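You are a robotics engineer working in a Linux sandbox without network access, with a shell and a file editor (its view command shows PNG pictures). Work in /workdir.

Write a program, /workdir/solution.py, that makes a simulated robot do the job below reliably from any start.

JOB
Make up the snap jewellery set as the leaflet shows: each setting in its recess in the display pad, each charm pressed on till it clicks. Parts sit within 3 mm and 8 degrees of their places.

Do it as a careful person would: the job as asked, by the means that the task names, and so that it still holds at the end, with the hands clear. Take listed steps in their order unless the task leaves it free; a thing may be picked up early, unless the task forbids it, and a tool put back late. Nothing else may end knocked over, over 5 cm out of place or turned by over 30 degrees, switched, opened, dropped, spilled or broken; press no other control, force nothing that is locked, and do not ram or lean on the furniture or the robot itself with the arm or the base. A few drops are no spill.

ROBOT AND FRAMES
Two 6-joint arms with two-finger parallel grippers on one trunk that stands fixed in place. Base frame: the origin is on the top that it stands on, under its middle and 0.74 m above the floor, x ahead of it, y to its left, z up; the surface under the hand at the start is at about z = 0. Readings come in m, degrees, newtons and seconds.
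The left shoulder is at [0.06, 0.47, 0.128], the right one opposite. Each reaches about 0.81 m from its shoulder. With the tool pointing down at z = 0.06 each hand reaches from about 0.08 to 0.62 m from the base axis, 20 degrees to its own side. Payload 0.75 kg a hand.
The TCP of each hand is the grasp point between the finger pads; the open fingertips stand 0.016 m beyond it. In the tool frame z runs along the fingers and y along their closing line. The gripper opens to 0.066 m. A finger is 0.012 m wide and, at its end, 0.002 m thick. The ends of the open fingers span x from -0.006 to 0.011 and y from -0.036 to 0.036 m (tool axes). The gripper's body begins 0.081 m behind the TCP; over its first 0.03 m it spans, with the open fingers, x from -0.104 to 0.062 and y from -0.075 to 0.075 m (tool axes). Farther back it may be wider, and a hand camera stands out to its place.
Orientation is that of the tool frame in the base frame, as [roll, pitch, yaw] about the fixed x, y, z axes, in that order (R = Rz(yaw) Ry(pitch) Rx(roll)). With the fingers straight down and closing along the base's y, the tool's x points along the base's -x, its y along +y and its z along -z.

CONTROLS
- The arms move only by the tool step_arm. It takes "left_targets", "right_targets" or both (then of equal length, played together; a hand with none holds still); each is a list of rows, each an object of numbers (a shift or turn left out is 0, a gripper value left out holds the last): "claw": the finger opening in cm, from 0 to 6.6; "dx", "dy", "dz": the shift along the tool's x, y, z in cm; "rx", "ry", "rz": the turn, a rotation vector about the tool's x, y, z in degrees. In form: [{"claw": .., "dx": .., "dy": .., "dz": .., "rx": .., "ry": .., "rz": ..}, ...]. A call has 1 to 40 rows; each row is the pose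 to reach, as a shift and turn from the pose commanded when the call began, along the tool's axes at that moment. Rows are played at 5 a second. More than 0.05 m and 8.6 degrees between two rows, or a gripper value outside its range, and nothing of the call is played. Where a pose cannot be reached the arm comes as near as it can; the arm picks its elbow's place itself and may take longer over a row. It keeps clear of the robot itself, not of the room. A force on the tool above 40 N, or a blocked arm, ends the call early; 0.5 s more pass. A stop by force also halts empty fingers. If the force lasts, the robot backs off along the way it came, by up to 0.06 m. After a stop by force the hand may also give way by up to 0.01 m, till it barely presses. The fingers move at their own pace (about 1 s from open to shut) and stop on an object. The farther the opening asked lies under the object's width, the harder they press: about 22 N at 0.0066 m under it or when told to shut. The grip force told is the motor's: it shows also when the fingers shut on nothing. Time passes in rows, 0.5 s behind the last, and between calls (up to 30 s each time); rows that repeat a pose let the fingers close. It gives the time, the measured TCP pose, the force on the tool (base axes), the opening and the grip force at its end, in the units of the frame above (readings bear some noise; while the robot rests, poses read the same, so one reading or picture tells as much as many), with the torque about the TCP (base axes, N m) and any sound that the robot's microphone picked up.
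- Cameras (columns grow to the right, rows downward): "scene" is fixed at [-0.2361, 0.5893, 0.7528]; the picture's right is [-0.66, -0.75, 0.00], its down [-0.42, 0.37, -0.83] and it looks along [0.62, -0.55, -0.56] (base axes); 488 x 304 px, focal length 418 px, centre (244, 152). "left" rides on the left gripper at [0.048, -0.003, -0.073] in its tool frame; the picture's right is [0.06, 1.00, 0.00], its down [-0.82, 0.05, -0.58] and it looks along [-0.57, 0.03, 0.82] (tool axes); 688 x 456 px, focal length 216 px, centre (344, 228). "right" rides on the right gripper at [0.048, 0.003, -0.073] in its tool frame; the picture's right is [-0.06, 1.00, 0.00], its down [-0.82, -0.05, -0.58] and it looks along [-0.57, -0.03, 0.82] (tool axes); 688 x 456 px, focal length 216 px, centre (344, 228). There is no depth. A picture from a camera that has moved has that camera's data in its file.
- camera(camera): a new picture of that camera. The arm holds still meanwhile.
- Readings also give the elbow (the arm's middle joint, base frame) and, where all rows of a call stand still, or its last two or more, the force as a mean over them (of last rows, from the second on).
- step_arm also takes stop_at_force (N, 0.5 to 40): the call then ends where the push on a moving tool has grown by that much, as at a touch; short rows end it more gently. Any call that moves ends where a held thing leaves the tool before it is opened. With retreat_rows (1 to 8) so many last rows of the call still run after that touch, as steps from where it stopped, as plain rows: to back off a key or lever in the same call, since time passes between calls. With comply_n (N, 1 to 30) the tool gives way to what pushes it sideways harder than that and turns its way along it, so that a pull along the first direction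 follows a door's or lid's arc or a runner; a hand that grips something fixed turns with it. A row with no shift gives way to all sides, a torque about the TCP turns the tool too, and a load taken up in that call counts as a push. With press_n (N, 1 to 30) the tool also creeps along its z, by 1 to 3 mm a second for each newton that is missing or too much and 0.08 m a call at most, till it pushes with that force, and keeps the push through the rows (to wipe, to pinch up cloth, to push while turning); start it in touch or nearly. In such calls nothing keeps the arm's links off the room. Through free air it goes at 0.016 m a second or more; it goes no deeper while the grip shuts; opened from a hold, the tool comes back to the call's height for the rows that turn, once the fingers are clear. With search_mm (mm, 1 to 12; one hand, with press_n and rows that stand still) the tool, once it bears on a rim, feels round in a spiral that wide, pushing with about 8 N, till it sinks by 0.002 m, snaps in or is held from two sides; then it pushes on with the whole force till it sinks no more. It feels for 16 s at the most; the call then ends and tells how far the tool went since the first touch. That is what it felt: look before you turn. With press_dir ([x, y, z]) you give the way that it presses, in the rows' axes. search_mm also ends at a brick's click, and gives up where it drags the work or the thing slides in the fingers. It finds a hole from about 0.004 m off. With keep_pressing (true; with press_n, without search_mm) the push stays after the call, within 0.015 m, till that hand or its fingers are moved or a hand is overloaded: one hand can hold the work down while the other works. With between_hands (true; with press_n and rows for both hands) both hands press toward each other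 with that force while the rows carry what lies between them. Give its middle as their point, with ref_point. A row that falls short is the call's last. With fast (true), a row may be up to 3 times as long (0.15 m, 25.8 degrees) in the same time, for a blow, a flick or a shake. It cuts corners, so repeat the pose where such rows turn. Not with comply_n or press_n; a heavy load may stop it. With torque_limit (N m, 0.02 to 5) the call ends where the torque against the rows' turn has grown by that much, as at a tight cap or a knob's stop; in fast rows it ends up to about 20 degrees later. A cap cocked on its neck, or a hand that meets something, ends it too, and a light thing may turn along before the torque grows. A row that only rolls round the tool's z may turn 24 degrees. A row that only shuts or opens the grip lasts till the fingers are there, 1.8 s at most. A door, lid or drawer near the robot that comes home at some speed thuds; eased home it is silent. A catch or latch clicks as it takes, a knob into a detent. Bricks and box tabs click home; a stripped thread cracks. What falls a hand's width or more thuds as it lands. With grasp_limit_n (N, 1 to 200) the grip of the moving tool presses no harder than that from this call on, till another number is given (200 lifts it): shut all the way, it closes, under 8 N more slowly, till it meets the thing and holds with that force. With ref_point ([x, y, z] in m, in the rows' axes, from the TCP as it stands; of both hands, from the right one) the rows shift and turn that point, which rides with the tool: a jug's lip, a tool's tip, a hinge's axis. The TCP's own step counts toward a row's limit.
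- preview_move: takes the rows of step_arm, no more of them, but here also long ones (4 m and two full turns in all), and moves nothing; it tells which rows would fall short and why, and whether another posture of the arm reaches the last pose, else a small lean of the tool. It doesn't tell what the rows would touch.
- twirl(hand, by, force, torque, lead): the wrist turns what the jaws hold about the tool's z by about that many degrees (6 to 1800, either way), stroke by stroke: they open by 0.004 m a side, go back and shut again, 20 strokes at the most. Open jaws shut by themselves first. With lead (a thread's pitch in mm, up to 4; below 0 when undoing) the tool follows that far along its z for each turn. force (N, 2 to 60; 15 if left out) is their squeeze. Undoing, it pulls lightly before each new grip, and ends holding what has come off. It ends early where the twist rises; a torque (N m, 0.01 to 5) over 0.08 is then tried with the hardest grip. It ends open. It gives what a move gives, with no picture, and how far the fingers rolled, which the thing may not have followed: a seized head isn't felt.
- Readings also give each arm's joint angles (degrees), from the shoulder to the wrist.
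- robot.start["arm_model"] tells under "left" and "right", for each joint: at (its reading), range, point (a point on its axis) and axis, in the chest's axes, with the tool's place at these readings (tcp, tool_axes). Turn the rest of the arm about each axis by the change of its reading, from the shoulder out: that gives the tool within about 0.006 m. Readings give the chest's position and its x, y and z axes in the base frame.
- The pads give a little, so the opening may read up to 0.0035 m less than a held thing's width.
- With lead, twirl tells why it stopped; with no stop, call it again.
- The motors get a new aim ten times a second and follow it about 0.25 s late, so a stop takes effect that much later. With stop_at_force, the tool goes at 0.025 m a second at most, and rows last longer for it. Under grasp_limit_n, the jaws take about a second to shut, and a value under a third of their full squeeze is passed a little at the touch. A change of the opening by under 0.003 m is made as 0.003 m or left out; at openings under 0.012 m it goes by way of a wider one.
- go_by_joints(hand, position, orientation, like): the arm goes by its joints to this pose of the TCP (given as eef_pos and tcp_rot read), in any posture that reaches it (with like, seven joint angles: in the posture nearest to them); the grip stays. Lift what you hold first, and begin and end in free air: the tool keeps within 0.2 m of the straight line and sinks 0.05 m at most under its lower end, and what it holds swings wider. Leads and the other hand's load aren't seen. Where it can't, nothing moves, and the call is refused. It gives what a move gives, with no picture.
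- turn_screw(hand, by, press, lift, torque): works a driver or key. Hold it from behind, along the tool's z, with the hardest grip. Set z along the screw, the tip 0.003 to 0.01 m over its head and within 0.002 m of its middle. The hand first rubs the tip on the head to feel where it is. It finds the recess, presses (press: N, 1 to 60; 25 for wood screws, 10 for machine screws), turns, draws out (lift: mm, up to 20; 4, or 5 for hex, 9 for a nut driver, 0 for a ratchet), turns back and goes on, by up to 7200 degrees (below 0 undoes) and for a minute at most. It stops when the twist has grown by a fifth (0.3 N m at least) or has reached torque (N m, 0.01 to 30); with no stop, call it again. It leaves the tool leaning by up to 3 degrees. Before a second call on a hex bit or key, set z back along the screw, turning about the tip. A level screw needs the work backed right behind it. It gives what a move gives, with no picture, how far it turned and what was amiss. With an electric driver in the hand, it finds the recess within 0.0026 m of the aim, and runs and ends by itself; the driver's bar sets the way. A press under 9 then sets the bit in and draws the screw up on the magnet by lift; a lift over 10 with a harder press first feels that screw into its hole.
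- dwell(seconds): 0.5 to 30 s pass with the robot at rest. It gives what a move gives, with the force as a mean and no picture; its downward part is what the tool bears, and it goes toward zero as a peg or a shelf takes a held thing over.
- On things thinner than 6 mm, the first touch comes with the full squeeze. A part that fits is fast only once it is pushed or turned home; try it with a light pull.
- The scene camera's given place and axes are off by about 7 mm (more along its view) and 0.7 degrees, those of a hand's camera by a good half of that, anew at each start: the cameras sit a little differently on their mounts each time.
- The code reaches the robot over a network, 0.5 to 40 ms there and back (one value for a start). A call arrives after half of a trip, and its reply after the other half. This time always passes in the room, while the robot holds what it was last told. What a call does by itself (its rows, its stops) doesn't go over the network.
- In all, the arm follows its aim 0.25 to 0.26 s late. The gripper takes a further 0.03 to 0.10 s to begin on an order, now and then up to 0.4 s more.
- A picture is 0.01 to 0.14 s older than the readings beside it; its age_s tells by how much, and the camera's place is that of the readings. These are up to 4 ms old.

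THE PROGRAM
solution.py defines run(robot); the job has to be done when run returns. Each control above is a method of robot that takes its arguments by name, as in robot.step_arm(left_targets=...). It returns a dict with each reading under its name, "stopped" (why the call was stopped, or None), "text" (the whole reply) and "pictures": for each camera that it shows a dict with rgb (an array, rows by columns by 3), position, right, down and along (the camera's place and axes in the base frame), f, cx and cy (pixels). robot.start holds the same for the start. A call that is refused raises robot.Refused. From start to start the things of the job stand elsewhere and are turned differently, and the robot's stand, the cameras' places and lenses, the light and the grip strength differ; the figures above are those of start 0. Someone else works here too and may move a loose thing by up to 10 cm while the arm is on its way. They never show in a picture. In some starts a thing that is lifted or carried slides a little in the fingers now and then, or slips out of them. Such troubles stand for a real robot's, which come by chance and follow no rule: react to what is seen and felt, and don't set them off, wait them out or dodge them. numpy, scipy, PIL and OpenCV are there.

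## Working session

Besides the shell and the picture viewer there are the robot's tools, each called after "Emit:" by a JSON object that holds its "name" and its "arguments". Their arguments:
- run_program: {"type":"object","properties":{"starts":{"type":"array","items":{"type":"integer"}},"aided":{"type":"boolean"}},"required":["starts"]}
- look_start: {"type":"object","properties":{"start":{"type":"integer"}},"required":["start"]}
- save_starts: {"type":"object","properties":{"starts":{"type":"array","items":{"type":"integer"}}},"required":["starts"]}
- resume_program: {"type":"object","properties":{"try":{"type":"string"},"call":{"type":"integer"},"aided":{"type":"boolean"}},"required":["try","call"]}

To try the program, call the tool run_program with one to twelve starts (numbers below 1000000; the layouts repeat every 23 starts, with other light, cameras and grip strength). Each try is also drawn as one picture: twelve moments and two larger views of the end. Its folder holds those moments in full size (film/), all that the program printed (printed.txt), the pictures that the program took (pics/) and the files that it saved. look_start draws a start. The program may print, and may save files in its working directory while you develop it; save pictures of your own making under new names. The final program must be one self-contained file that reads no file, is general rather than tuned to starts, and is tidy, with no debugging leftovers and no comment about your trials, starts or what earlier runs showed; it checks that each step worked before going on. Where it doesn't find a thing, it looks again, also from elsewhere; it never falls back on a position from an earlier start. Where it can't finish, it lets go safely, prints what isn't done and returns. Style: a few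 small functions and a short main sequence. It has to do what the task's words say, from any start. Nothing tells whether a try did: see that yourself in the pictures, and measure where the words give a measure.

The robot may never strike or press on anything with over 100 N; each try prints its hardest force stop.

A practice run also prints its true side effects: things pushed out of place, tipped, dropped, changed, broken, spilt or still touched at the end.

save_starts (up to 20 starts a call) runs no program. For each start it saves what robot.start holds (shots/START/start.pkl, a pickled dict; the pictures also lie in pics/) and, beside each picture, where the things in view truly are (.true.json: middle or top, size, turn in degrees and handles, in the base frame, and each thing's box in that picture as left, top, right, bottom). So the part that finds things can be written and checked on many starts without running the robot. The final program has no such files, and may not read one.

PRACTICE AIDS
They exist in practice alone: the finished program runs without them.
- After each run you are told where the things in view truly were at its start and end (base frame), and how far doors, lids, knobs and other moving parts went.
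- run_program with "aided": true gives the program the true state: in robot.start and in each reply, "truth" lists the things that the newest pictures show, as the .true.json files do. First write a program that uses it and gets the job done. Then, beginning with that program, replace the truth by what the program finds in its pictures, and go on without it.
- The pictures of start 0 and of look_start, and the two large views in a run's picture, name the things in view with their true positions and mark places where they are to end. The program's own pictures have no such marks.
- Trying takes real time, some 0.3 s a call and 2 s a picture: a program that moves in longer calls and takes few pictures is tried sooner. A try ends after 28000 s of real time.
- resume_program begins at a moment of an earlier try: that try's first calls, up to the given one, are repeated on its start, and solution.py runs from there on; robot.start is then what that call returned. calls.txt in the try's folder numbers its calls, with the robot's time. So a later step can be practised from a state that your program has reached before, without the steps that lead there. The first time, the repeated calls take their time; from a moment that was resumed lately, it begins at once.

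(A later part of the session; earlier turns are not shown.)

Emit:
{"name": "run_program", "arguments": {"starts": [17,20,12,4,21], "aided": true}}

```text
start 17: the program ran to its end; ended at 386 s after 222 calls; force stops 0; side effects: none; picture: runs/028_start17/film.png
truly, at the start (base frame, m): hair slide middle [0.495, -0.002, 0.006], turned -86.0 degrees; long pendant middle [0.414, 0.023, 0.006], turned -36.0 degrees; heart brooch middle [0.113, 0.048, 0.006], turned 150.0 degrees; drop earring middle [0.116, -0.072, 0.006], turned 0.0 degrees; drop earring middle [0.205, 0.014, 0.006], turned -75.0 degrees; pink snap charm middle [0.39, -0.431, 0.006], turned 85.0 degrees; white snap charm middle [0.496, -0.322, 0.006], turned 165.0 degrees; blue snap charm middle [0.147, -0.271, 0.006], turned 109.0 degrees; pink snap charm middle [0.194, -0.554, 0.006], turned -120.0 degrees; green snap charm middle [0.22, -0.054, 0.006], turned 112.0 degrees; white snap charm middle [0.18, -0.446, 0.006], turned -134.0 degrees; pink snap charm middle [0.512, -0.444, 0.006], turned 26.0 degrees; blue snap charm middle [0.279, -0.424, 0.006], turned 135.0 degrees; green snap charm middle [0.489, -0.203, 0.006], turned 66.0 degrees; white snap charm middle [0.432, -0.567, 0.006], turned -15.0 degrees; yellow snap charm middle [0.355, -0.4, 0.006], turned -90.0 degrees
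truly, at the end (base frame, m): hair slide middle [0.427, -0.225, 0.021], turned -90.0 degrees; long pendant middle [0.353, -0.189, 0.021], turned -91.0 degrees; heart brooch middle [0.113, 0.048, 0.006], turned 150.0 degrees; drop earring middle [0.116, -0.072, 0.006], turned 0.0 degrees; drop earring middle [0.205, 0.014, 0.006], turned -75.0 degrees; pink snap charm middle [0.39, -0.431, 0.006], turned 85.0 degrees; white snap charm middle [0.496, -0.322, 0.006], turned 165.0 degrees; blue snap charm middle [0.147, -0.271, 0.006], turned 109.0 degrees; pink snap charm middle [0.194, -0.554, 0.006], turned -120.0 degrees; green snap charm middle [0.22, -0.054, 0.006], turned 112.0 degrees; white snap charm middle [0.18, -0.446, 0.006], turned -134.0 degrees; pink snap charm middle [0.512, -0.444, 0.006], turned 26.0 degrees; blue snap charm middle [0.279, -0.424, 0.006], turned 135.0 degrees; green snap charm middle [0.489, -0.203, 0.006], turned 66.0 degrees; white snap charm middle [0.432, -0.567, 0.006], turned -15.0 degrees; yellow snap charm middle [0.355, -0.4, 0.006], turned -90.0 degrees
77 flipped slide
89 upturned slide [0.296 0.016 0.   ] -27
163 flipped pendant
175 upturned pendant [0.306 0.005 0.   ] -6
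221 Giving up: stop
222 Not done: hear2; earr3; earr4; ; ; ; ; ; ; ; ; ; ; ; 
real 572 cpu 58 calls 288

start 20: the program ran to its end; ended at 384 s after 213 calls; force stops 0; side effects: none; picture: runs/028_start20/film.png
truly, at the start (base frame, m): hair slide middle [0.494, 0.025, 0.006], turned -77.0 degrees; long pendant middle [0.365, 0.054, 0.006], turned -94.0 degrees; heart brooch middle [0.403, -0.016, 0.006], turned -87.0 degrees; drop earring middle [0.182, -0.111, 0.006], turned -116.0 degrees; drop earring middle [0.5, -0.092, 0.006], turned -55.0 degrees; pink snap charm middle [0.493, -0.404, 0.006], turned -178.0 degrees; white snap charm middle [0.499, -0.464, 0.006], turned -81.0 degrees; blue snap charm middle [0.287, -0.4, 0.006], turned 42.0 degrees; pink snap charm middle [0.158, -0.345, 0.006], turned -38.0 degrees; green snap charm middle [0.203, -0.177, 0.006], turned -20.0 degrees; white snap charm middle [0.438, -0.441, 0.006], turned 70.0 degrees; pink snap charm middle [0.308, -0.532, 0.006], turned 176.0 degrees; blue snap charm middle [0.485, -0.155, 0.006], turned 91.0 degrees; green snap charm middle [0.21, -0.359, 0.006], turned -98.0 degrees; white snap charm middle [0.219, -0.228, 0.006], turned 105.0 degrees; yellow snap charm middle [0.47, -0.342, 0.006], turned -34.0 degrees
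truly, at the end (base frame, m): hair slide middle [0.426, -0.226, 0.021], turned -90.0 degrees; long pendant middle [0.352, -0.19, 0.021], turned -90.0 degrees; heart brooch middle [0.403, -0.016, 0.006], turned -87.0 degrees; drop earring middle [0.182, -0.111, 0.006], turned -116.0 degrees; drop earring middle [0.5, -0.092, 0.006], turned -55.0 degrees; pink snap charm middle [0.493, -0.404, 0.006], turned -178.0 degrees; white snap charm middle [0.499, -0.464, 0.006], turned -81.0 degrees; blue snap charm middle [0.287, -0.4, 0.006], turned 42.0 degrees; pink snap charm middle [0.158, -0.345, 0.006], turned -38.0 degrees; green snap charm middle [0.203, -0.177, 0.006], turned -20.0 degrees; white snap charm middle [0.438, -0.441, 0.006], turned 70.0 degrees; pink snap charm middle [0.308, -0.532, 0.006], turned 176.0 degrees; blue snap charm middle [0.485, -0.155, 0.006], turned 91.0 degrees; green snap charm middle [0.21, -0.359, 0.006], turned -98.0 degrees; white snap charm middle [0.219, -0.228, 0.006], turned 105.0 degrees; yellow snap charm middle [0.47, -0.342, 0.006], turned -34.0 degrees
72 flip failed something is in the way of the fingers
157 flipped pendant
169 upturned pendant [0.285 0.018 0.   ] 146
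212 Giving up: stop
213 Not done: hear2; earr3; earr4; ; ; ; ; ; ; ; ; ; ; ; 
real 553 cpu 67 calls 277

start 12: the program ran to its end; ended at 453 s after 250 calls; force stops 0; side effects: none; picture: runs/028_start12/film.png
truly, at the start (base frame, m): hair slide middle [0.465, 0.014, 0.006], turned -82.0 degrees; long pendant middle [0.367, 0.064, 0.006], turned -100.0 degrees; heart brooch middle [0.364, -0.022, 0.006], turned -103.0 degrees; drop earring middle [0.243, 0.065, 0.006], turned 63.0 degrees; drop earring middle [0.254, -0.026, 0.006], turned -22.0 degrees; pink snap charm middle [0.227, -0.115, 0.006], turned -38.0 degrees; white snap charm middle [0.073, -0.337, 0.006], turned -18.0 degrees; blue snap charm middle [0.263, -0.355, 0.006], turned -146.0 degrees; pink snap charm middle [0.151, -0.307, 0.006], turned 113.0 degrees; green snap charm middle [0.192, -0.389, 0.006], turned -22.0 degrees; white snap charm middle [0.199, -0.178, 0.006], turned -176.0 degrees; pink snap charm middle [0.234, -0.299, 0.006], turned -137.0 degrees; blue snap charm middle [0.494, -0.086, 0.006], turned 147.0 degrees; green snap charm middle [0.305, -0.332, 0.006], turned 166.0 degrees; white snap charm middle [0.499, -0.474, 0.006], turned -179.0 degrees; yellow snap charm middle [0.49, -0.238, 0.006], turned -113.0 degrees
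truly, at the end (base frame, m): hair slide middle [0.427, -0.226, 0.021], turned -90.0 degrees; long pendant middle [0.353, -0.19, 0.021], turned -90.0 degrees; heart brooch middle [0.364, -0.022, 0.006], turned -103.0 degrees; drop earring middle [0.243, 0.065, 0.006], turned 63.0 degrees; drop earring middle [0.254, -0.026, 0.006], turned -22.0 degrees; pink snap charm middle [0.227, -0.115, 0.006], turned -38.0 degrees; white snap charm middle [0.073, -0.337, 0.006], turned -18.0 degrees; blue snap charm middle [0.263, -0.355, 0.006], turned -146.0 degrees; pink snap charm middle [0.151, -0.307, 0.006], turned 113.0 degrees; green snap charm middle [0.192, -0.389, 0.006], turned -22.0 degrees; white snap charm middle [0.199, -0.178, 0.006], turned -176.0 degrees; pink snap charm middle [0.234, -0.299, 0.006], turned -137.0 degrees; blue snap charm middle [0.494, -0.086, 0.006], turned 147.0 degrees; green snap charm middle [0.305, -0.332, 0.006], turned 166.0 degrees; white snap charm middle [0.499, -0.474, 0.006], turned -179.0 degrees; yellow snap charm middle [0.49, -0.238, 0.006], turned -113.0 degrees
96 flipped slide
108 upturned slide [ 0.194 -0.034  0.   ] -173
184 flipped pendant
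196 upturned pendant [ 0.189 -0.047  0.   ] 140
249 Giving up: stop
250 Not done: hear2; earr3; earr4; ; ; ; ; ; ; ; ; ; ; ; 
real 668 cpu 77 calls 323

start 4: the program ran to its end; ended at 413 s after 225 calls; force stops 0; side effects: none; picture: runs/028_start4/film.png
truly, at the start (base frame, m): hair slide middle [0.404, 0.003, 0.006], turned 95.0 degrees; long pendant middle [0.223, -0.009, 0.006], turned 26.0 degrees; heart brooch middle [0.317, 0.024, 0.006], turned 95.0 degrees; drop earring middle [0.056, -0.195, 0.006], turned 89.0 degrees; drop earring middle [0.185, -0.402, 0.006], turned 104.0 degrees; pink snap charm middle [0.119, -0.099, 0.006], turned 75.0 degrees; white snap charm middle [0.107, -0.306, 0.006], turned 79.0 degrees; blue snap charm middle [0.122, -0.213, 0.006], turned -123.0 degrees; pink snap charm middle [0.279, -0.476, 0.006], turned 69.0 degrees; green snap charm middle [0.36, -0.393, 0.006], turned -94.0 degrees; white snap charm middle [0.231, -0.34, 0.006], turned -88.0 degrees; pink snap charm middle [0.395, -0.293, 0.006], turned -70.0 degrees; blue snap charm middle [0.42, -0.223, 0.006], turned -5.0 degrees; green snap charm middle [0.176, -0.45, 0.006], turned 0.0 degrees; white snap charm middle [0.283, -0.371, 0.006], turned -97.0 degrees; yellow snap charm middle [0.374, -0.351, 0.006], turned 10.0 degrees
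truly, at the end (base frame, m): hair slide middle [0.327, -0.226, 0.021], turned -90.0 degrees; long pendant middle [0.253, -0.189, 0.021], turned -90.0 degrees; heart brooch middle [0.317, 0.024, 0.006], turned 95.0 degrees; drop earring middle [0.056, -0.195, 0.006], turned 89.0 degrees; drop earring middle [0.185, -0.402, 0.006], turned 104.0 degrees; pink snap charm middle [0.119, -0.099, 0.006], turned 75.0 degrees; white snap charm middle [0.107, -0.306, 0.006], turned 79.0 degrees; blue snap charm middle [0.122, -0.213, 0.006], turned -123.0 degrees; pink snap charm middle [0.279, -0.476, 0.006], turned 69.0 degrees; green snap charm middle [0.36, -0.393, 0.006], turned -94.0 degrees; white snap charm middle [0.231, -0.34, 0.006], turned -88.0 degrees; pink snap charm middle [0.395, -0.293, 0.006], turned -70.0 degrees; blue snap charm middle [0.42, -0.223, 0.006], turned -5.0 degrees; green snap charm middle [0.176, -0.45, 0.006], turned 0.0 degrees; white snap charm middle [0.283, -0.371, 0.006], turned -97.0 degrees; yellow snap charm middle [0.374, -0.351, 0.006], turned 10.0 degrees
78 flipped slide
90 upturned slide [ 0.35  -0.436  0.   ] 155
166 flipped pendant
178 upturned pendant [0.22  0.015 0.   ] 176
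224 Giving up: stop
225 Not done: hear2; earr3; earr4; ; ; ; ; ; ; ; ; ; ; ; 
real 588 cpu 60 calls 291

start 21: the program ran to its end; ended at 457 s after 250 calls; force stops 0; side effects: none; picture: runs/028_start21/film.png
truly, at the start (base frame, m): hair slide middle [0.495, 0.055, 0.006], turned -87.0 degrees; long pendant middle [0.398, 0.065, 0.006], turned -95.0 degrees; heart brooch middle [0.401, -0.007, 0.006], turned 68.0 degrees; drop earring middle [0.308, 0.061, 0.006], turned 136.0 degrees; drop earring middle [0.277, -0.006, 0.006], turned 87.0 degrees; pink snap charm middle [0.236, -0.31, 0.006], turned -23.0 degrees; white snap charm middle [0.495, -0.151, 0.006], turned -56.0 degrees; blue snap charm middle [0.305, -0.414, 0.006], turned 43.0 degrees; green snap charm middle [0.155, -0.346, 0.006], turned 115.0 degrees; white snap charm middle [0.237, -0.13, 0.006], turned 96.0 degrees; blue snap charm middle [0.433, -0.436, 0.006], turned -155.0 degrees; green snap charm middle [0.469, -0.395, 0.006], turned 19.0 degrees; white snap charm middle [0.128, -0.301, 0.006], turned -95.0 degrees; yellow snap charm middle [0.258, -0.204, 0.006], turned -69.0 degrees; yellow snap charm middle [0.182, -0.283, 0.006], turned 18.0 degrees; moulding base plate middle [0.375, 0.374, 0.033], turned -90.0 degrees
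truly, at the end (base frame, m): hair slide middle [0.427, -0.226, 0.021], turned -90.0 degrees; long pendant middle [0.352, -0.19, 0.021], turned -90.0 degrees; heart brooch middle [0.401, -0.007, 0.006], turned 68.0 degrees; drop earring middle [0.308, 0.061, 0.006], turned 136.0 degrees; drop earring middle [0.277, -0.006, 0.006], turned 87.0 degrees; pink snap charm middle [0.236, -0.31, 0.006], turned -23.0 degrees; white snap charm middle [0.495, -0.151, 0.006], turned -56.0 degrees; blue snap charm middle [0.305, -0.414, 0.006], turned 43.0 degrees; green snap charm middle [0.155, -0.346, 0.006], turned 115.0 degrees; white snap charm middle [0.237, -0.13, 0.006], turned 96.0 degrees; blue snap charm middle [0.433, -0.436, 0.006], turned -155.0 degrees; green snap charm middle [0.469, -0.395, 0.006], turned 19.0 degrees; white snap charm middle [0.128, -0.301, 0.006], turned -95.0 degrees; yellow snap charm middle [0.258, -0.204, 0.006], turned -69.0 degrees; yellow snap charm middle [0.182, -0.283, 0.006], turned 18.0 degrees; moulding base plate middle [0.375, 0.374, 0.033], turned -90.0 degrees
101 flipped slide
113 upturned slide [ 0.205 -0.001  0.   ] 153
191 flipped pendant
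203 upturned pendant [ 0.208 -0.01   0.   ] 177
249 Giving up: stop
250 Not done: hear2; earr3; earr4; ; ; ; ; ; ; ; ; ; ; ; 
real 677 cpu 69 calls 323
```

```bash
cd /workdir && ls && cat build.sh && wc -l src/*.py
```

```text
al.py
all
ba0.pkl
build.sh
cams.py
cand.pkl
charms.pkl
core.py
core_old.py
d.sh
data.pkl
dev.py
e1.pkl
e1.py
e2.pkl
e2.py
e3.py
e4.pkl
e4.py
e5.py
e6.py
e7.py
e8.py
ex_020_start12.pkl
ex_020_start13.pkl
ex_020_start14.pkl
ex_020_start15.pkl
ex_020_start2.pkl
ex_020_start3.pkl
ex_020_start4.pkl
exp_drop.py
exp_fall.py
exp_first.py
exp_flip.py
exp_flip2.py
exp_guard.py
f1.py
f2.py
f3.py
fallen.pkl
fing.pkl
fing2.pkl
fitpad.py
fitshape.py
fric.py
keep.pkl
lay.py
layouts.pkl
leaf0.pkl
leaf1.pkl
leaf3.pkl
leaf4.pkl
look.py
m1.py
m2.py
m3.py
mkdata.py
mont.py
pics
rows.pkl
runs
shots
solution.py
src
src_015
src_016
src_020
src_025
src_old
start0
stat.sh
state10.pkl
t1.py
t10.py
t11.py
t12.py
t13.py
t14.py
t15.py
t16.py
t17.py
t18.py
t19.py
t2.py
t20.py
t21.py
t22.py
t23.py
t24.py
t25.py
t26.py
t27.py
t28.py
t29.py
t3.py
t30.py
t31.py
t32.py
t33.py
t34.py
t35.py
t36.py
t37.py
t38.py
t39.py
t4.py
t40.py
t41.py
t42.py
t43.py
t44.py
t45.py
t46.py
t47.py
t5.py
t50.py
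t51.py
t52.py
t53.py
t54.py
t55.py
t56.py
t57.py
t58.py
t6.py
t60.py
t61.py
t62.py
t63.py
t64.py
t65.py
t66.py
t66b.py
t67.py
t68.py
t69.py
t7.py
t70.py
t71.py
t72.py
t73.py
t74.py
t75.py
t76.py
t77.py
t78.py
t79.py
t8.py
t80.py
t81.py
t82.py
t83.py
t84.py
t9.py
tools.py
v
x_common.py
x_fine.py
x_phys.py
x_survey.py
x_tips.py
#!/bin/bash
# ./build.sh [extra.py] : dev build;  ./build.sh final : tidy build
cd /workdir; cat src/[a-z]_*.py > all.tmp; (cat all.tmp; echo "def trace(*a): pass"; echo "trace_calibration=trace_route=trace") > core.py
if [ "$1" = final ]; then grep -v '^ *trace[(_]' all.tmp > solution.py; else cat all.tmp $1 src/dev.py > solution.py; fi; rm all.tmp; python -c "import solution"
   86 src/a_base.py
  233 src/b_arm.py
  102 src/c_view.py
  165 src/d_pad.py
   39 src/dev.py
   61 src/e_room.py
  183 src/f_find.py
  170 src/g_bench.py
  141 src/h_move.py
  319 src/i_pick.py
  243 src/j_job.py
 1742 total
```

```bash
cd /workdir && cat src/a_base.py src/b_arm.py
```

```text
"""Make up the snap jewellery set: five settings into the display pad, twelve charms on top."""
import copy
import itertools
from collections import namedtuple

import cv2
import numpy as np
from scipy.ndimage import gaussian_filter1d
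from scipy.spatial.transform import Rotation

MM = 0.001
DEG = np.pi / 180


class Mishap(Exception):
    """A step did not work out, so the part has to be found and tried again."""


# ---------------------------------------------------------------- geometry

def frame(shift=(0, 0, 0), turn=(0, 0, 0)):
    """A 4x4 pose from a shift and a rotation vector."""
    pose = np.eye(4)
    pose[:3, :3] = cv2.Rodrigues(np.array(turn, float))[0]
    pose[:3, 3] = shift
    return pose


def flat(x, y, z=0.0, yaw=0.0):
    return frame((x, y, z), (0, 0, yaw))


def from_axes(position, axes):
    pose = frame(position)
    pose[:3, :3] = Rotation.from_matrix(np.transpose(axes)).as_matrix()
    return pose


def inverse(pose):
    return np.linalg.inv(pose)


def apply(pose, points):
    return np.asarray(points) @ pose[:3, :3].T + pose[:3, 3]


def turn_of(pose):
    return Rotation.from_matrix(pose[:3, :3]).as_rotvec()


def yaw_of(pose):
    return np.arctan2(pose[1, 0], pose[0, 0])


def wrap(angle):
    return (angle + np.pi) % (2 * np.pi) - np.pi


def norm(vectors):
    return np.linalg.norm(vectors, axis=-1)


def raised(pose, height):
    return frame((0, 0, height)) @ pose


def level(pose, height):
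    return flat(pose[0, 3], pose[1, 3], height, yaw_of(pose))


def tool_pose(point, heading, lean=0.0, side=0.0):
    """Fingers down at a point, the camera facing `heading`, the fingers leant toward it."""
    return flat(*point, heading) @ frame(turn=(side, 0, 0)) @ frame(turn=(0, np.pi - lean, 0))


def robust_fit(residuals, x, spread, scale):
    """Least squares that discounts residuals above `scale`, with a prior of `spread` about zero."""
    for _ in range(4):
        r = residuals(x)
        slopes = np.stack([residuals(x + 1e-6 * unit) - r for unit in np.eye(len(x))]) / 1e-6
        weighted = slopes / (1 + (r / scale) ** 2)
        x = x - np.linalg.solve(weighted @ slopes.T + np.diag(spread ** -2.0),
                                weighted @ r + x / spread ** 2)
    return x


# ---------------------------------------------------------------- the arms

JOINTS = [0, 1, 3, 4, 5, 6]
OPEN = 0.066
PADS = np.array([3, 0, 16.9]) * MM  # the middle of the fingertips' ends, in the tool frame
ELBOW_ROOM = 0.55  # how far to the side an elbow may swing, for the wall
STIFFNESS = np.array([1, 2, 1.5, 1, 1, 1])  # of the joints, relative to each other
# How far joint zeros (6), camera mount (shift, turn) and arm base (shift, turn) may be off.
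ERROR_SPREAD = np.r_[[2 * DEG] * 6, 2 * MM, 2 * MM, 8 * MM, [0.3 * DEG] * 3,
                     0.03, 0.03, 0.01, [0.5 * DEG] * 3]


class Arm:
    """One arm: its kinematics, its measured errors, and moves that allow for sag and friction."""

    def __init__(self, robot, side):
        self.robot, self.side = robot, side
        start, model = robot.start, robot.start["arm_model"][side]
        chest = from_axes(start["chest position"], start["chest axes"])
        axes = np.array(model["axis"])[JOINTS] @ chest[:3, :3].T
        self.axes = axes / norm(axes)[:, None]
        self.pivots = apply(chest, model["point"])[JOINTS]
        self.home = np.radians(model["at"])[JOINTS]
        self.limits = np.radians(model["range"])[JOINTS]
        self.tool = chest @ from_axes(model["tcp"], model["tool_axes"])
        self.errors, self.calibrated = np.zeros(len(ERROR_SPREAD)), False
        self.q, self.load, self.snapped = self.home, None, False
        self.read(start)
        self.mount = inverse(self.chain(self.q)[0]) @ camera_pose(start["pictures"][side])
        self.aim, self.anchored = self.q - self.softness(self.q)[0], False

    def chain(self, q):
        """The tool's pose and Jacobian at joint readings q, as the robot reckons them."""
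        pose, axes, pivots = np.eye(4), [], []
        for axis, pivot, angle in zip(self.axes, self.pivots, q - self.home):
            axes.append(pose[:3, :3] @ axis)
            pivots.append(apply(pose, pivot))
            step = frame(turn=axis * angle)
            step[:3, 3] = pivot - step[:3, :3] @ pivot
            pose = pose @ step
        pose = pose @ self.tool
        return pose, np.c_[np.cross(axes, pose[:3, 3] - pivots), axes].T

    def unchain(self, goal, q):
        """The joint readings near q that give the pose `goal`, or None."""
        for _ in range(25):
            pose, jacobian = self.chain(q)
            miss = np.r_[goal[:3, 3] - pose[:3, 3], turn_of(goal @ inverse(pose))]
            if norm(miss) < 1e-6:
                return q
            step = np.linalg.solve(jacobian.T @ jacobian + 1e-7 * np.eye(6), jacobian.T @ miss)
            q = q + step * min(1, 0.6 / np.abs(step).max())
        return None

    def base(self):
        return frame(self.errors[12:15], self.errors[15:])

    def tcp(self, q=None):
        """Where the tool truly is at joint readings q."""
        return self.base() @ self.chain((self.q if q is None else q) + self.errors[:6])[0]

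    def eye(self):
        """The camera's true pose in the tool frame."""
        return self.mount @ frame(self.errors[6:9], self.errors[9:12])

    def solve(self, pose, stretch=0.597):
        """The joint readings (elbow up, wrist bent down) that truly give `pose`, or None."""
        goal = inverse(self.base()) @ pose
        wrist = apply(goal, (0, 0, -0.2)) - self.pivots[1]
        if not 0.2 < norm(wrist) < stretch or norm(wrist[:2]) < 0.09:
            return None
        bearing = np.arctan2(wrist[1], wrist[0])
        roll = wrap(bearing - yaw_of(goal) - np.pi)
        q = self.unchain(goal, np.array([bearing, 0.3, 1.5, 0, 1.3, roll]))
        if q is None:
            return None
        q = q - self.errors[:6]
        inside = (q > self.limits[:, 0] + 4 * DEG) & (q < self.limits[:, 1] - 4 * DEG)
        pan, tilt = (frame(turn=self.axes[k] * (q[k] - self.home[k])) for k in (0, 1))
        elbow = self.pivots[1] + apply(pan @ tilt, self.pivots[2] - self.pivots[1])
        bent = q[4] > 12 * DEG and abs(q[3]) < 80 * DEG
        return q if inside.all() and bent and abs(elbow[1]) < ELBOW_ROOM else None

    def read(self, reply):
        pose = frame(reply[self.side + "_eef_pos"])
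        pose[:3, :3] = Rotation.from_euler("xyz", reply[self.side + "_tcp_rot"], True).as_matrix()
        rough = np.radians(reply[self.side + "_joint angles"])[JOINTS]
        fine = self.unchain(pose, rough)
        self.q = rough if fine is None else fine
        self.width = reply[self.side + "_grip_width"]
        self.push = reply[self.side + "_contact_force"][2]
        self.snapped |= any(sound in str(reply.get("heard")) for sound in ("snap", "click"))

    def softness(self, q):
        """How far each joint sags at q, and how far its aim must lead it to make it move."""
        load = norm(apply(self.chain(q)[0], (0, 0, -0.2))[:2] - self.pivots[1, :2])
        return (np.array([0, 2.5 * load - 0.1, 0.5, 0, 0, 0]) * DEG,
                np.array([0.22, 1.35 * load, 0.45, 0.15, 0.13, 0.3]) * DEG)

    def anchor(self):
        """In free air, command the pose that the arm is in, so that its aim is known exactly."""
        self.aim = self.q - self.softness(self.q)[0]
        pose = self.chain(self.aim)[0]
        angles = Rotation.from_matrix(pose[:3, :3]).as_euler("xyz", True)
        self.read(self.robot.go_by_joints(
            hand=self.side, position=pose[:3, 3].tolist(), orientation=angles.tolist(),
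            like=np.insert(np.degrees(self.aim), 2, 0).tolist()))
        self.anchored = True

    def rows(self, aims, claw=None):
        origin, rows = inverse(self.chain(self.aim)[0]), []
        for aim in aims:
            step = origin @ self.chain(aim)[0]
            values = np.r_[step[:3, 3] * 100, np.degrees(turn_of(step))].tolist()
            rows.append(dict(zip(("dx", "dy", "dz", "rx", "ry", "rz"), values)))
            if claw is not None:
                rows[-1]["claw"] = float(min(claw, OPEN) * 100)
        return {self.side + "_targets": rows}

    def play(self, aims, claw=None):
        """Run the motors through a list of joint aims."""
        reply = self.robot.step_arm(**self.rows(aims, claw))
        self.aim = aims[-1]
        self.read(reply)
        if reply["stopped"] or "out of reach" in reply["text"]:
            self.lose_aim(reply["stopped"] or "the arm could not follow")

    def lose_aim(self, why):
        """Give up a move after which the commanded pose is no longer known."""
        self.aim, self.anchored = self.q - self.softness(self.q)[0], False
        raise Mishap(why)

    def move(self, *path, claw=None, pace=0.04):
        """Go through postures, at most `pace` metres a row, and come to rest at the last."""
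        corners = [self.aim]
        for here, goal in zip((self.q, *path), path):
            sag, lead = self.softness(goal)
            corners.append(goal - sag + lead * np.clip((goal - here) / (0.2 * DEG), -1, 1))
        way = np.vstack([np.linspace(a, b, 6, endpoint=False) for a, b in zip(corners, corners[1:])]
                        + [corners[-1]])
        poses = [self.chain(q)[0] for q in way]
        steps = [inverse(a) @ b for a, b in zip(poses, poses[1:])]
        time = np.cumsum([0] + [max(norm(s[:3, 3]) / pace, norm(turn_of(s)) / (8 * DEG), 1e-6)
                                for s in steps])
        ticks = np.linspace(0, time[-1], int(time[-1]) + 2)[1:]
        aims = list(np.transpose([np.interp(ticks, time, joint) for joint in way.T]))
        aims += [corners[-1]] * 2
        for first in range(0, len(aims), 40):
            self.play(aims[first:first + 40], claw)

    def grip(self, claw):
        """Let the joints rest where they are, then set the fingers."""
        rest = self.q - self.softness(self.q)[0]
        self.play([rest])
        self.play([rest] * 3, claw)

    def landing(self, point):
        """The posture that brings the TCP to `point` by the shoulder and two wrist joints alone."""
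        q, free = self.q.copy(), [1, 3, 4]
        for _ in range(3):
            jacobian = self.base()[:3, :3] @ self.chain(q + self.errors[:6])[1][:3]
            q[free] += np.linalg.solve(jacobian[:, free], point - self.tcp(q)[:3, 3])
        return q

    def line_up(self, pose, height, tolerance, span=0.0, claw=None):
        """Stand `height` above a pose so that lowering the shoulder alone lands on it.

        The joints stick and slip, so the wrist, whose slips are the shortest, is sent back
        and brought up again until it happens to rest within `tolerance`, which also holds
        for points that lie `span` to the side of the tool.
        """
        above = self.solve(pose)
        if above is None:
            raise Mishap("the place is out of reach")
        above[1] += height / self.chain(above)[1][2, 1]
        self.move(above, claw=claw, pace=0.015)
        sag, lead = self.softness(self.q)
        rest = self.q - sag
        for _ in range(8):
            landing = self.landing(pose[:3, 3])
            miss = (landing - self.q) * (0, 0, 0, 1, 1, 0)
            miss[5] = turn_of(inverse(self.tcp(landing)) @ pose)[2]
            way = np.sign(miss) * (np.abs(miss) * (0, 0, 0, 0.2, 0.2, span) > tolerance)
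            if not way.any():
                break
            rest[3:] = (self.q + miss * np.abs(way))[3:]
            aim = rest + way * lead
            back = aim - way * np.maximum(np.abs(miss), 1.0 * DEG)
            self.play([back, back, aim, aim])

    def lower(self, point, push=0.0):
        """Move the shoulder alone till the TCP is at `point`, aiming `push` metres deeper still."""
        sag, lead = self.softness(self.q)
        aim, turn = self.q - sag, self.landing(point - (0, 0, push))[1] - self.q[1]
        aim[1] += turn + np.sign(turn) * lead[1]
        self.play(list(np.linspace(self.q - sag, aim, 6)[1:]) + [aim] * 2)

    def land(self, point, tolerance):
        """Come down to a point, or till a touch; the shoulder jerks, so it may take tries."""
        push = 0.0
        for attempt in range(8):
            if attempt:
                self.lower(point, -8 * MM)
            self.lower(point, push)
            height = self.tcp()[2, 3] - point[2]
            trace("   land", round(push / MM, 1), round(height / MM, 1), self.push)
            if abs(height) < tolerance * (1 + attempt / 8) or self.push > 5:
                break
            push = np.clip(push + 0.6 * height, -5 * MM, 3 * MM)
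        if height > 3 * MM:
            raise Mishap("something is in the way of the fingers")

    def press(self, depth):
        """Aim `depth` deeper, sharing it among the joints so that the push stays vertical."""
        jacobian = self.chain(self.q)[1]
        give = jacobian[2] / STIFFNESS
        aim = self.aim - give * depth / (jacobian[2] @ give)
        self.play([(self.aim + aim) / 2, aim, aim, aim])

    def wiggle(self, radius):
        """Keep up the push and feel round in a circle with the wrist."""
        angles = np.linspace(0, 2.25 * np.pi, 10)
        circle = np.outer(np.cos(angles), np.eye(6)[3]) + np.outer(np.sin(angles), np.eye(6)[4])
        circle[:, 5] = 0.5 * np.sin(2 * angles)
        self.play(list(self.aim + circle * radius / 0.2) + [self.aim] * 2)

    def look(self):
        picture = self.robot.camera(camera=self.side)["pictures"][self.side]
        fine = self.unchain(camera_pose(picture) @ inverse(self.mount), self.q)
        self.q = self.q if fine is None else fine
        return View(self, picture)
```

```bash
cd /workdir && cat src/c_view.py src/d_pad.py src/e_room.py
```

```text
# ---------------------------------------------------------------- pictures

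# The outline of a finger, in the tool frame, from its inner face.
FINGER = np.array([(-22, 3, -55), (-8.9, 1.9, -8), (-1.7, 0.3, 16.5), (8.7, 0.3, 16.5),
                   (13.5, 11.2, -8), (18, 30, -30), (18, 150, -30), (-22, 150, -55)]) * MM


def camera_pose(picture):
    return from_axes(picture["position"], [picture[k] for k in ("right", "down", "along")])


class View:
    """A hand camera's picture, with the arm's posture at the time."""

    def __init__(self, arm, picture):
        self.arm, self.q, self.width = arm, arm.q, arm.width
        self.tone = cv2.GaussianBlur(np.log(np.float32(picture["rgb"]) + 20), (0, 0), 0.6)
        self.f, self.centre = picture["f"], np.array([picture["cx"], picture["cy"]]) - 0.5
        self.place()

    def place(self):
        """Work out the camera's pose and what the fingers hide, from the arm's known errors."""
        self.tcp = self.arm.tcp(self.q)
        self.pose = self.tcp @ self.arm.eye()
        free = np.zeros(self.tone.shape[:2], np.uint8)
        free[1:3 * len(free) // 4, 1:-1] = 1
        for side in (-1, 1):
            finger = (FINGER + (0, self.width / 2, 0)) * (1, side, 1)
            cv2.fillPoly(free, [self.project(apply(self.tcp, finger)).round().astype(np.int32)], 0)
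        self.free = cv2.erode(free, np.ones((7, 7))).astype(np.float32)

    def without(self, things):
        """This view with the places where these parts show left out."""
        view = copy.copy(self)
        view.free = self.free.copy()
        for thing in things:
            body = np.vstack([apply(thing.pose, 1.1 * thing.shape.points + (0, 0, height))
                              for height in (0, PLATE + STUD)])
            cv2.fillConvexPoly(view.free, cv2.convexHull(self.project(body).astype(np.int32)), 0)
        return view

    def project(self, points, pose=None):
        pose = self.pose if pose is None else pose
        local = (points - pose[:3, 3]) @ pose[:3, :3]
        return local[..., :2] / np.maximum(local[..., 2:], 1e-3) * self.f + self.centre

    def sees(self, points):
        return sample(self.free, self.project(points)) > 0.5

    def profiles(self, pose, points, tangents, offsets):
        """Colour slopes across a model's edges, at pixel offsets from where they would show."""
        pixels = self.project(apply(pose, points))
        along = self.project(apply(pose, points + 1e-4 * tangents)) - pixels
        along /= norm(along)[:, None] + 1e-12
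        across = along[:, ::-1] * (-1, 1)
        spots = pixels[:, None] + offsets[:, None] * across[:, None]
        slopes = sum(sample(self.tone, spots + k * along[:, None] + across[:, None] / 2)
                     - sample(self.tone, spots + k * along[:, None] - across[:, None] / 2)
                     for k in (-1, 0, 1)) / 3
        return pixels, across, slopes

    def edges(self, model, pose, reach):
        """Find a model's edges within `reach` pixels: model points, their pixels and normals."""
        points, tangents, colours = model(apply(inverse(pose), self.pose[:3, 3]))
        seen = self.sees(apply(pose, points))
        offsets = np.arange(-reach, reach + 0.1, 0.5)
        pixels, across, slopes = self.profiles(pose, points, tangents, offsets)
        strength = np.einsum("nkc,nc->nk", slopes, colours)
        best = 1 + np.argmax((strength * np.exp(-0.5 * (offsets / reach) ** 2))[:, 1:-1], 1)
        before, peak, after = (strength[np.arange(len(best)), best + k] for k in (-1, 0, 1))
        shift = offsets[best] + 0.25 * (before - after) / np.minimum(before + after - 2 * peak, -1e-6)
        good = seen & (peak > 0.035) & (peak >= before) & (peak >= after)
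        return points[good], (pixels + shift[:, None] * across)[good], across[good], seen.sum()

    def misses(self, edges, pose, camera=None):
        """How many pixels the found edges lie from those of the model at `pose`."""
        points, pixels, across, _ = edges
        return ((self.project(apply(pose, points), camera) - pixels) * across).sum(1)


def sample(image, pixels):
    """The image's values at an array of pixel positions; zero outside it."""
    grid = np.clip(pixels, -9, 9999).astype(np.float32)
    grid = grid.reshape(-1, grid.shape[-2] if grid.ndim > 1 else 1, 2)
    return cv2.remap(image, grid, None, cv2.INTER_LINEAR).reshape(pixels.shape[:-1] + image.shape[2:])


def refine(views, model, pose, spread, reaches):
    """Fit a model's pose to its edges; returns it with the count and share of edges that agree."""
    change = np.zeros(6)
    for reach in reaches:
        found = [view.edges(model, pose @ frame(change[:3], change[3:]), reach) for view in views]

        def misses(x):
            moved = pose @ frame(x[:3], x[3:])
            return np.concatenate([view.misses(e, moved) for view, e in zip(views, found)])
        change = robust_fit(misses, change, np.asarray(spread, float), reach / 5)
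    pixels_per_mm = views[0].f * MM / norm(views[0].pose[:3, 3] - pose[:3, 3])
    count = (np.abs(misses(change)) < max(0.8, 0.6 * pixels_per_mm)).sum()
    return pose @ frame(change[:3], change[3:]), count, count / max(sum(e[3] for e in found), 1)


# ---------------------------------------------------------------- shapes

def hull(*circles):
    """Points and outward normals round the hull of circles (x, y, radius in mm, anticlockwise)."""
    circles = np.array(circles, float)
    ahead = np.roll(circles, -1, 0)
    gaps = ahead - circles
    sides = np.arctan2(gaps[:, 1], gaps[:, 0]) - np.arccos(-gaps[:, 2] / norm(gaps[:, :2]))
    rim = []
    for circle, following, begin, end in zip(circles, ahead, np.roll(sides, 1), sides):
        sweep = (end - begin) % (2 * np.pi)
        rim += [(*circle, begin + t * sweep) for t in spaced(sweep * circle[2])]
        rim += [(*(circle + t * (following - circle)), end)
                for t in spaced(norm(following[:2] - circle[:2]))]
    x, y, radius, angle = np.transpose(rim)
    normals = np.c_[np.cos(angle), np.sin(angle), 0 * x]
    return (np.c_[x, y, 0 * x] + radius[:, None] * normals) * MM, normals


def spaced(length):
    count = int(round(length / 2.5))
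    return (np.arange(count) + 0.5) / max(count, 1)


def mirrored(*circles):
    """A symmetric outline, from circles whose hull gives its half with positive y."""
    points, normals = hull(*circles)
    keep = (points[:, 1] > 0) & (normals[:, 1] > -0.6)
    return tuple(np.vstack([half[keep], half[keep] * (1, -1, 1)]) for half in (points, normals))


Shape = namedtuple("Shape", "points normals studs grips")
# In mm; a setting's x runs from its round end toward its point. `studs` are in the leaflet's
# order. `grips` (x, y, turn, width) are where the fingers may take the part, the best first.
SETTINGS = {
    "slide": Shape(*mirrored((0, 0, 14), (101, 0, 3), (78, 0, 13)),
                   [(0, 0), (26, 0), (52, 0), (78, 0)],
                   [(x, 0, 0, 28 - x / 39) for x in (41, 26, 56, 12, 70, 2)]),
    "pendant": Shape(*mirrored((0, 0, 14.5), (69.7, 0, 5.1), (52, 0, 12.5)),
                     [(52, 0), (26, 0), (0, 0)], [(x, 0, 0, 29 - x / 13) for x in (27, 14, 42, 2)]),
    "heart": Shape(*mirrored((0, 14.5, 14.4), (39, 0, 3), (25, 0, 13)),
                   [(0, -14.5), (0, 14.5), (25, 0)],
                   [(6.9, -3.9, -33, 53.3), (6.9, 3.9, 33, 53.3), (0, 0, 0, 57.8)]),
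    "earring": Shape(*mirrored((0, 0, 13), (20.9, 0, 5)), [(0, 0)],
                     [(0, 0, turn, 26) for turn in (0, 20, -20)]),
}
UPTURNED = {"upturned " + kind: shape._replace(studs=[]) for kind, shape in SETTINGS.items()}
CHARM = Shape(*hull((0.01, 0, 9), (0, 0, 9)), [], [(0, 0, turn, 18) for turn in range(0, 180, 15)])
SOCKET = hull((0.01, 0, 3.4), (0, 0, 3.4))
FALLEN = {  # a charm that has been dropped, as seen from above
    "upturned": Shape(*map(np.vstack, zip(CHARM[:2], SOCKET)), [], CHARM.grips),
    "on edge": Shape(*hull((3, 6.5, 2.5), (-3, 6.5, 2.5), (-3, -6.5, 2.5), (3, -6.5, 2.5)),
                     [], [(0, 0, 0, 18)]),
}
PLATE, STUD, STUD_WIDTH, CHARM_TOP = 8 * MM, 4 * MM, 5.3 * MM, 11.7 * MM
FELT, RECESS_DEPTH, RECESS_PLAY = 18 * MM, 3 * MM, 0.8 * MM
FELT_EDGE = hull((79.9, 109.9, 0), (-79.9, 109.9, 0), (-79.9, -109.9, 0), (79.9, -109.9, 0))

# The leaflet, in its order: each setting, its recess on the pad, and the colours of its charms.
Recess = namedtuple("Recess", "kind place colours")
LEAFLET = [
    Recess("slide", flat(52.2 * MM, 6.85 * MM, 0, -np.pi / 2), ("pink", "white", "blue", "pink")),
    Recess("pendant", flat(-52.85 * MM, -2.15 * MM), ("pink", "white", "green")),
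    Recess("heart", flat(50.2 * MM, 70 * MM, 0, np.pi), ("blue", "green", "white")),
    Recess("earring", flat(-45.85 * MM, 60 * MM), ("yellow",)),
    Recess("earring", flat(-45.8 * MM, -64.3 * MM), ("yellow",)),
]
# First every setting goes into its recess, then every charm onto its stud.
Step = namedtuple("Step", "kind recess stud")
STEPS = [Step(recess.kind, number, None) for number, recess in enumerate(LEAFLET)] + [
    Step(colour, number, stud) for number, recess in enumerate(LEAFLET)
    for colour, stud in zip(recess.colours, SETTINGS[recess.kind].studs)]


def contours(shape):
    """Points and tangents of the lines that show on a setting: round its top and its studs."""
    lines = [(shape.points + shape.normals * out * MM + (0, 0, z * MM), shape.normals)
             for out, z in ((-1, 9.2), (0, 8.2))]
    ring = np.array([(np.cos(a), np.sin(a), 0) for a in np.arange(12) * np.pi / 6])
    lines += [((ring * radius + (x, y, z)) * MM, ring)
              for x, y in shape.studs for radius, z in ((1.65, 13.2), (2.65, 11.5))]
    points, normals = (np.vstack(column) for column in zip(*lines))
    return points, np.cross((0, 0, 1), normals)


def pad_model(recesses):
    """The pad's edges as seen from an eye: points, tangents and the colour change across them."""
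    bands = [(*FELT_EDGE, 0.43 * MM, -0.2 * MM, (0.7, 0, -0.7))]
    for kind, place, _ in recesses:
        points, normals = SETTINGS[kind][:2]
        bands.append((apply(place, points + RECESS_PLAY * normals), normals @ place[:3, :3].T,
                      -2.2 * MM, -0.37 * MM, (-0.6, -0.6, -0.6)))

    def model(eye):
        parts = []
        for points, normals, far_height, near_height, colour in bands:
            far = ((eye - points) * normals).sum(1) < 0
            lift = np.where(far, far_height, near_height)[:, None] * np.array([0, 0, 1])
            parts.append((points + lift, np.cross((0, 0, 1), normals),
                          np.tile(colour, (len(points), 1))))
        return tuple(np.vstack(column) for column in zip(*parts))
    return model


def fingers_model(eye):
    """The edges of the open fingers' ends, which show dark against whatever is behind them."""
    points, tangents = [], []
    for side in (-1, 1):
        corners = (FINGER[1:5] + (0, OPEN / 2, 0)) * (1, side, 1)
        for begin, end in zip(corners, corners[1:]):
            points += [begin + t * (end - begin) for t in np.linspace(0.15, 0.85, 60)]
            tangents += [(begin - end) * side / norm(end - begin)] * 60
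    return np.array(points), np.array(tangents), np.full((len(points), 3), 0.6)


# ---------------------------------------------------------------- calibration

def table_grid(low, high, step, height):
    x, y = np.meshgrid(np.arange(low[0], high[0], step), np.arange(low[1], high[1], step),
                       indexing="ij")
    return np.stack([x, y, np.full_like(x, height)], -1)


def find_pad(view, model, near):
    """Search the picture round `near` for the dark blue felt; returns its pose and the fit."""
    step = 3 * MM
    grid = table_grid(near[:2, 3] - 0.3, near[:2, 3] + 0.3, step, FELT)
    tone = sample(view.tone, view.project(grid))
    blue = np.clip((tone[..., 2] - tone[..., 0]) * 8, -1, 1) * view.sees(grid)
    patch = table_grid((-0.165, -0.165), (0.166, 0.166), step, 0)
    guesses = []
    for yaw in yaw_of(near) + np.arange(-30, 31, 5) * DEG:
        beyond = (np.abs(apply(flat(0, 0, 0, -yaw), patch))[..., :2] - (0.08, 0.11)).max(-1)
        kernel = np.where(beyond < 0, 1, np.where(beyond < 0.025, -1, 0)).astype(np.float32)
        score = cv2.filter2D(blue, -1, kernel, borderType=cv2.BORDER_CONSTANT)
        guesses.append((score.max(), flat(*grid.reshape(-1, 3)[score.argmax()], yaw)))
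    guesses.sort(key=lambda guess: -guess[0])
    fits = [refine([view], model, guess, [0.03] * 3 + [0.1] * 3, (14, 9, 6, 4, 2))
            for _, guess in guesses[:3]]
    return max(fits, key=lambda fit: fit[1])


def sight_fingers(views):
    """The fingers' edges, from the mean of several pictures, in which nothing else stays put."""
    view = copy.copy(views[0])
    view.tone, view.free = np.mean([v.tone for v in views], 0), np.ones_like(view.free)
    return view, view.edges(fingers_model, view.tcp, 8), None


def fit_errors(arm, sightings):
    """Find the arm's errors from views, each with the edges found of the pad or the fingers."""
    def misses(errors):
        arm.errors = errors
        tools = [arm.tcp(view.q) for view, _, _ in sightings]
        return np.concatenate([view.misses(edges, tool if pad is None else pad, tool @ arm.eye())
                               for (view, edges, pad), tool in zip(sightings, tools)])
    errors = arm.errors
    for scale in (30, 5, 1):
        errors = robust_fit(misses, errors, ERROR_SPREAD / 4, scale)
    miss = np.median(np.abs(misses(errors)))
    for view, _, _ in sightings:
        view.place()
    return miss


# ---------------------------------------------------------------- room to move

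SLOPE = frame(turn=(0, 36 * DEG, 0))  # of a leaflet's face
BOARD = SLOPE @ frame((0.15, 0, 0.165)), (0.15, 0.215, 0.165)  # a leaflet and what is behind it
# Where the hand must not go, as boxes (pose, half sizes) measured from the pad: the strip in
# which the leaflet may stand, the walls, the bench's near edge, and the next workplace's things.
FURNITURE = [
    (flat(0.12, 0) @ BOARD[0], (0.15, 0.35, 0.165)),
    (flat(0.87, 0), (0.5, 2, 2)),
    (flat(0, -0.957), (2, 0.5, 2)),
    (flat(-0.87, 0), (0.5, 2, 0.005)),
    (flat(-0.04, 0.347), (0.056, 0.058, 0.045)),
    (flat(0.063, 0.372), (0.012, 0.067, 0.045)),
    (flat(0.118, 0.43), (0.012, 0.042, 0.045)),
    (flat(0, 0.62), (0.17, 0.18, 0.07)),
    (flat(0.17, 0.562) @ BOARD[0], BOARD[1]),
]


def hand_points(width):
    """Points on the outside of the fingers, the gripper's body and the camera (tool frame)."""
    sections = ((3, 16.9, -3, 9), (5.5, 8, -6, 11), (8.5, 0, -8, 12), (15, -14, -14, 15),
                (23, -30, -21, 20), (27, -50, -27, 29))
    finger = [(x, width / 2 / MM + y, z) for thickness, z, back, front in sections
              for x in (back, (back + front) / 2, front) for y in (0, thickness)]
    body = [(-104, 35, -83), (-104, 35, -128), (-22, 75, -70), (22, 75, -70), (-30, 75, -105),
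            (30, 75, -105), (62, 12, -75), (48, 12, -66), (45, 45, -200), (-45, 45, -200)]
    points = np.array(finger + body) * MM
    return np.vstack([points, points * (1, -1, 1)])


def octagon(centre, apothem, height):
    return [(flat(centre[0], centre[1], 0, k * np.pi / 4), (apothem, 0.414 * apothem, height))
            for k in range(4)]


def robot_boxes(arms):
    """The robot's own stand and the feet of its arms, with the room that it keeps round them."""
    base = arms[0].base()
    boxes = octagon(base[:, 3], 0.053, 0.04)
    boxes += [(base, (0.04, 0.04, 0.1)), (base @ flat(-0.04, 0), (0.065, 0.025, 1))]
    for arm in arms:
        centre = apply(base, arm.pivots[1])
        boxes += octagon(centre, 0.104, 0.07) + octagon(centre, 0.055, 0.17)
    return boxes


def distances(points, boxes):
    """How far each point is from the nearest of the boxes; negative inside one."""
    least = np.ones(np.shape(points)[:-1])
    for pose, half in boxes:
        beyond = np.abs((points - pose[:3, 3]) @ pose[:3, :3]) - half
        least = np.minimum(least, norm(np.maximum(beyond, 0)) + np.minimum(beyond.max(-1), 0))
    return least


def clearance(poses, points, boxes):
    """How near the tool's points come to the boxes over several poses."""
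    return distances(np.vstack([apply(pose, points) for pose in poses]), boxes).min()
```

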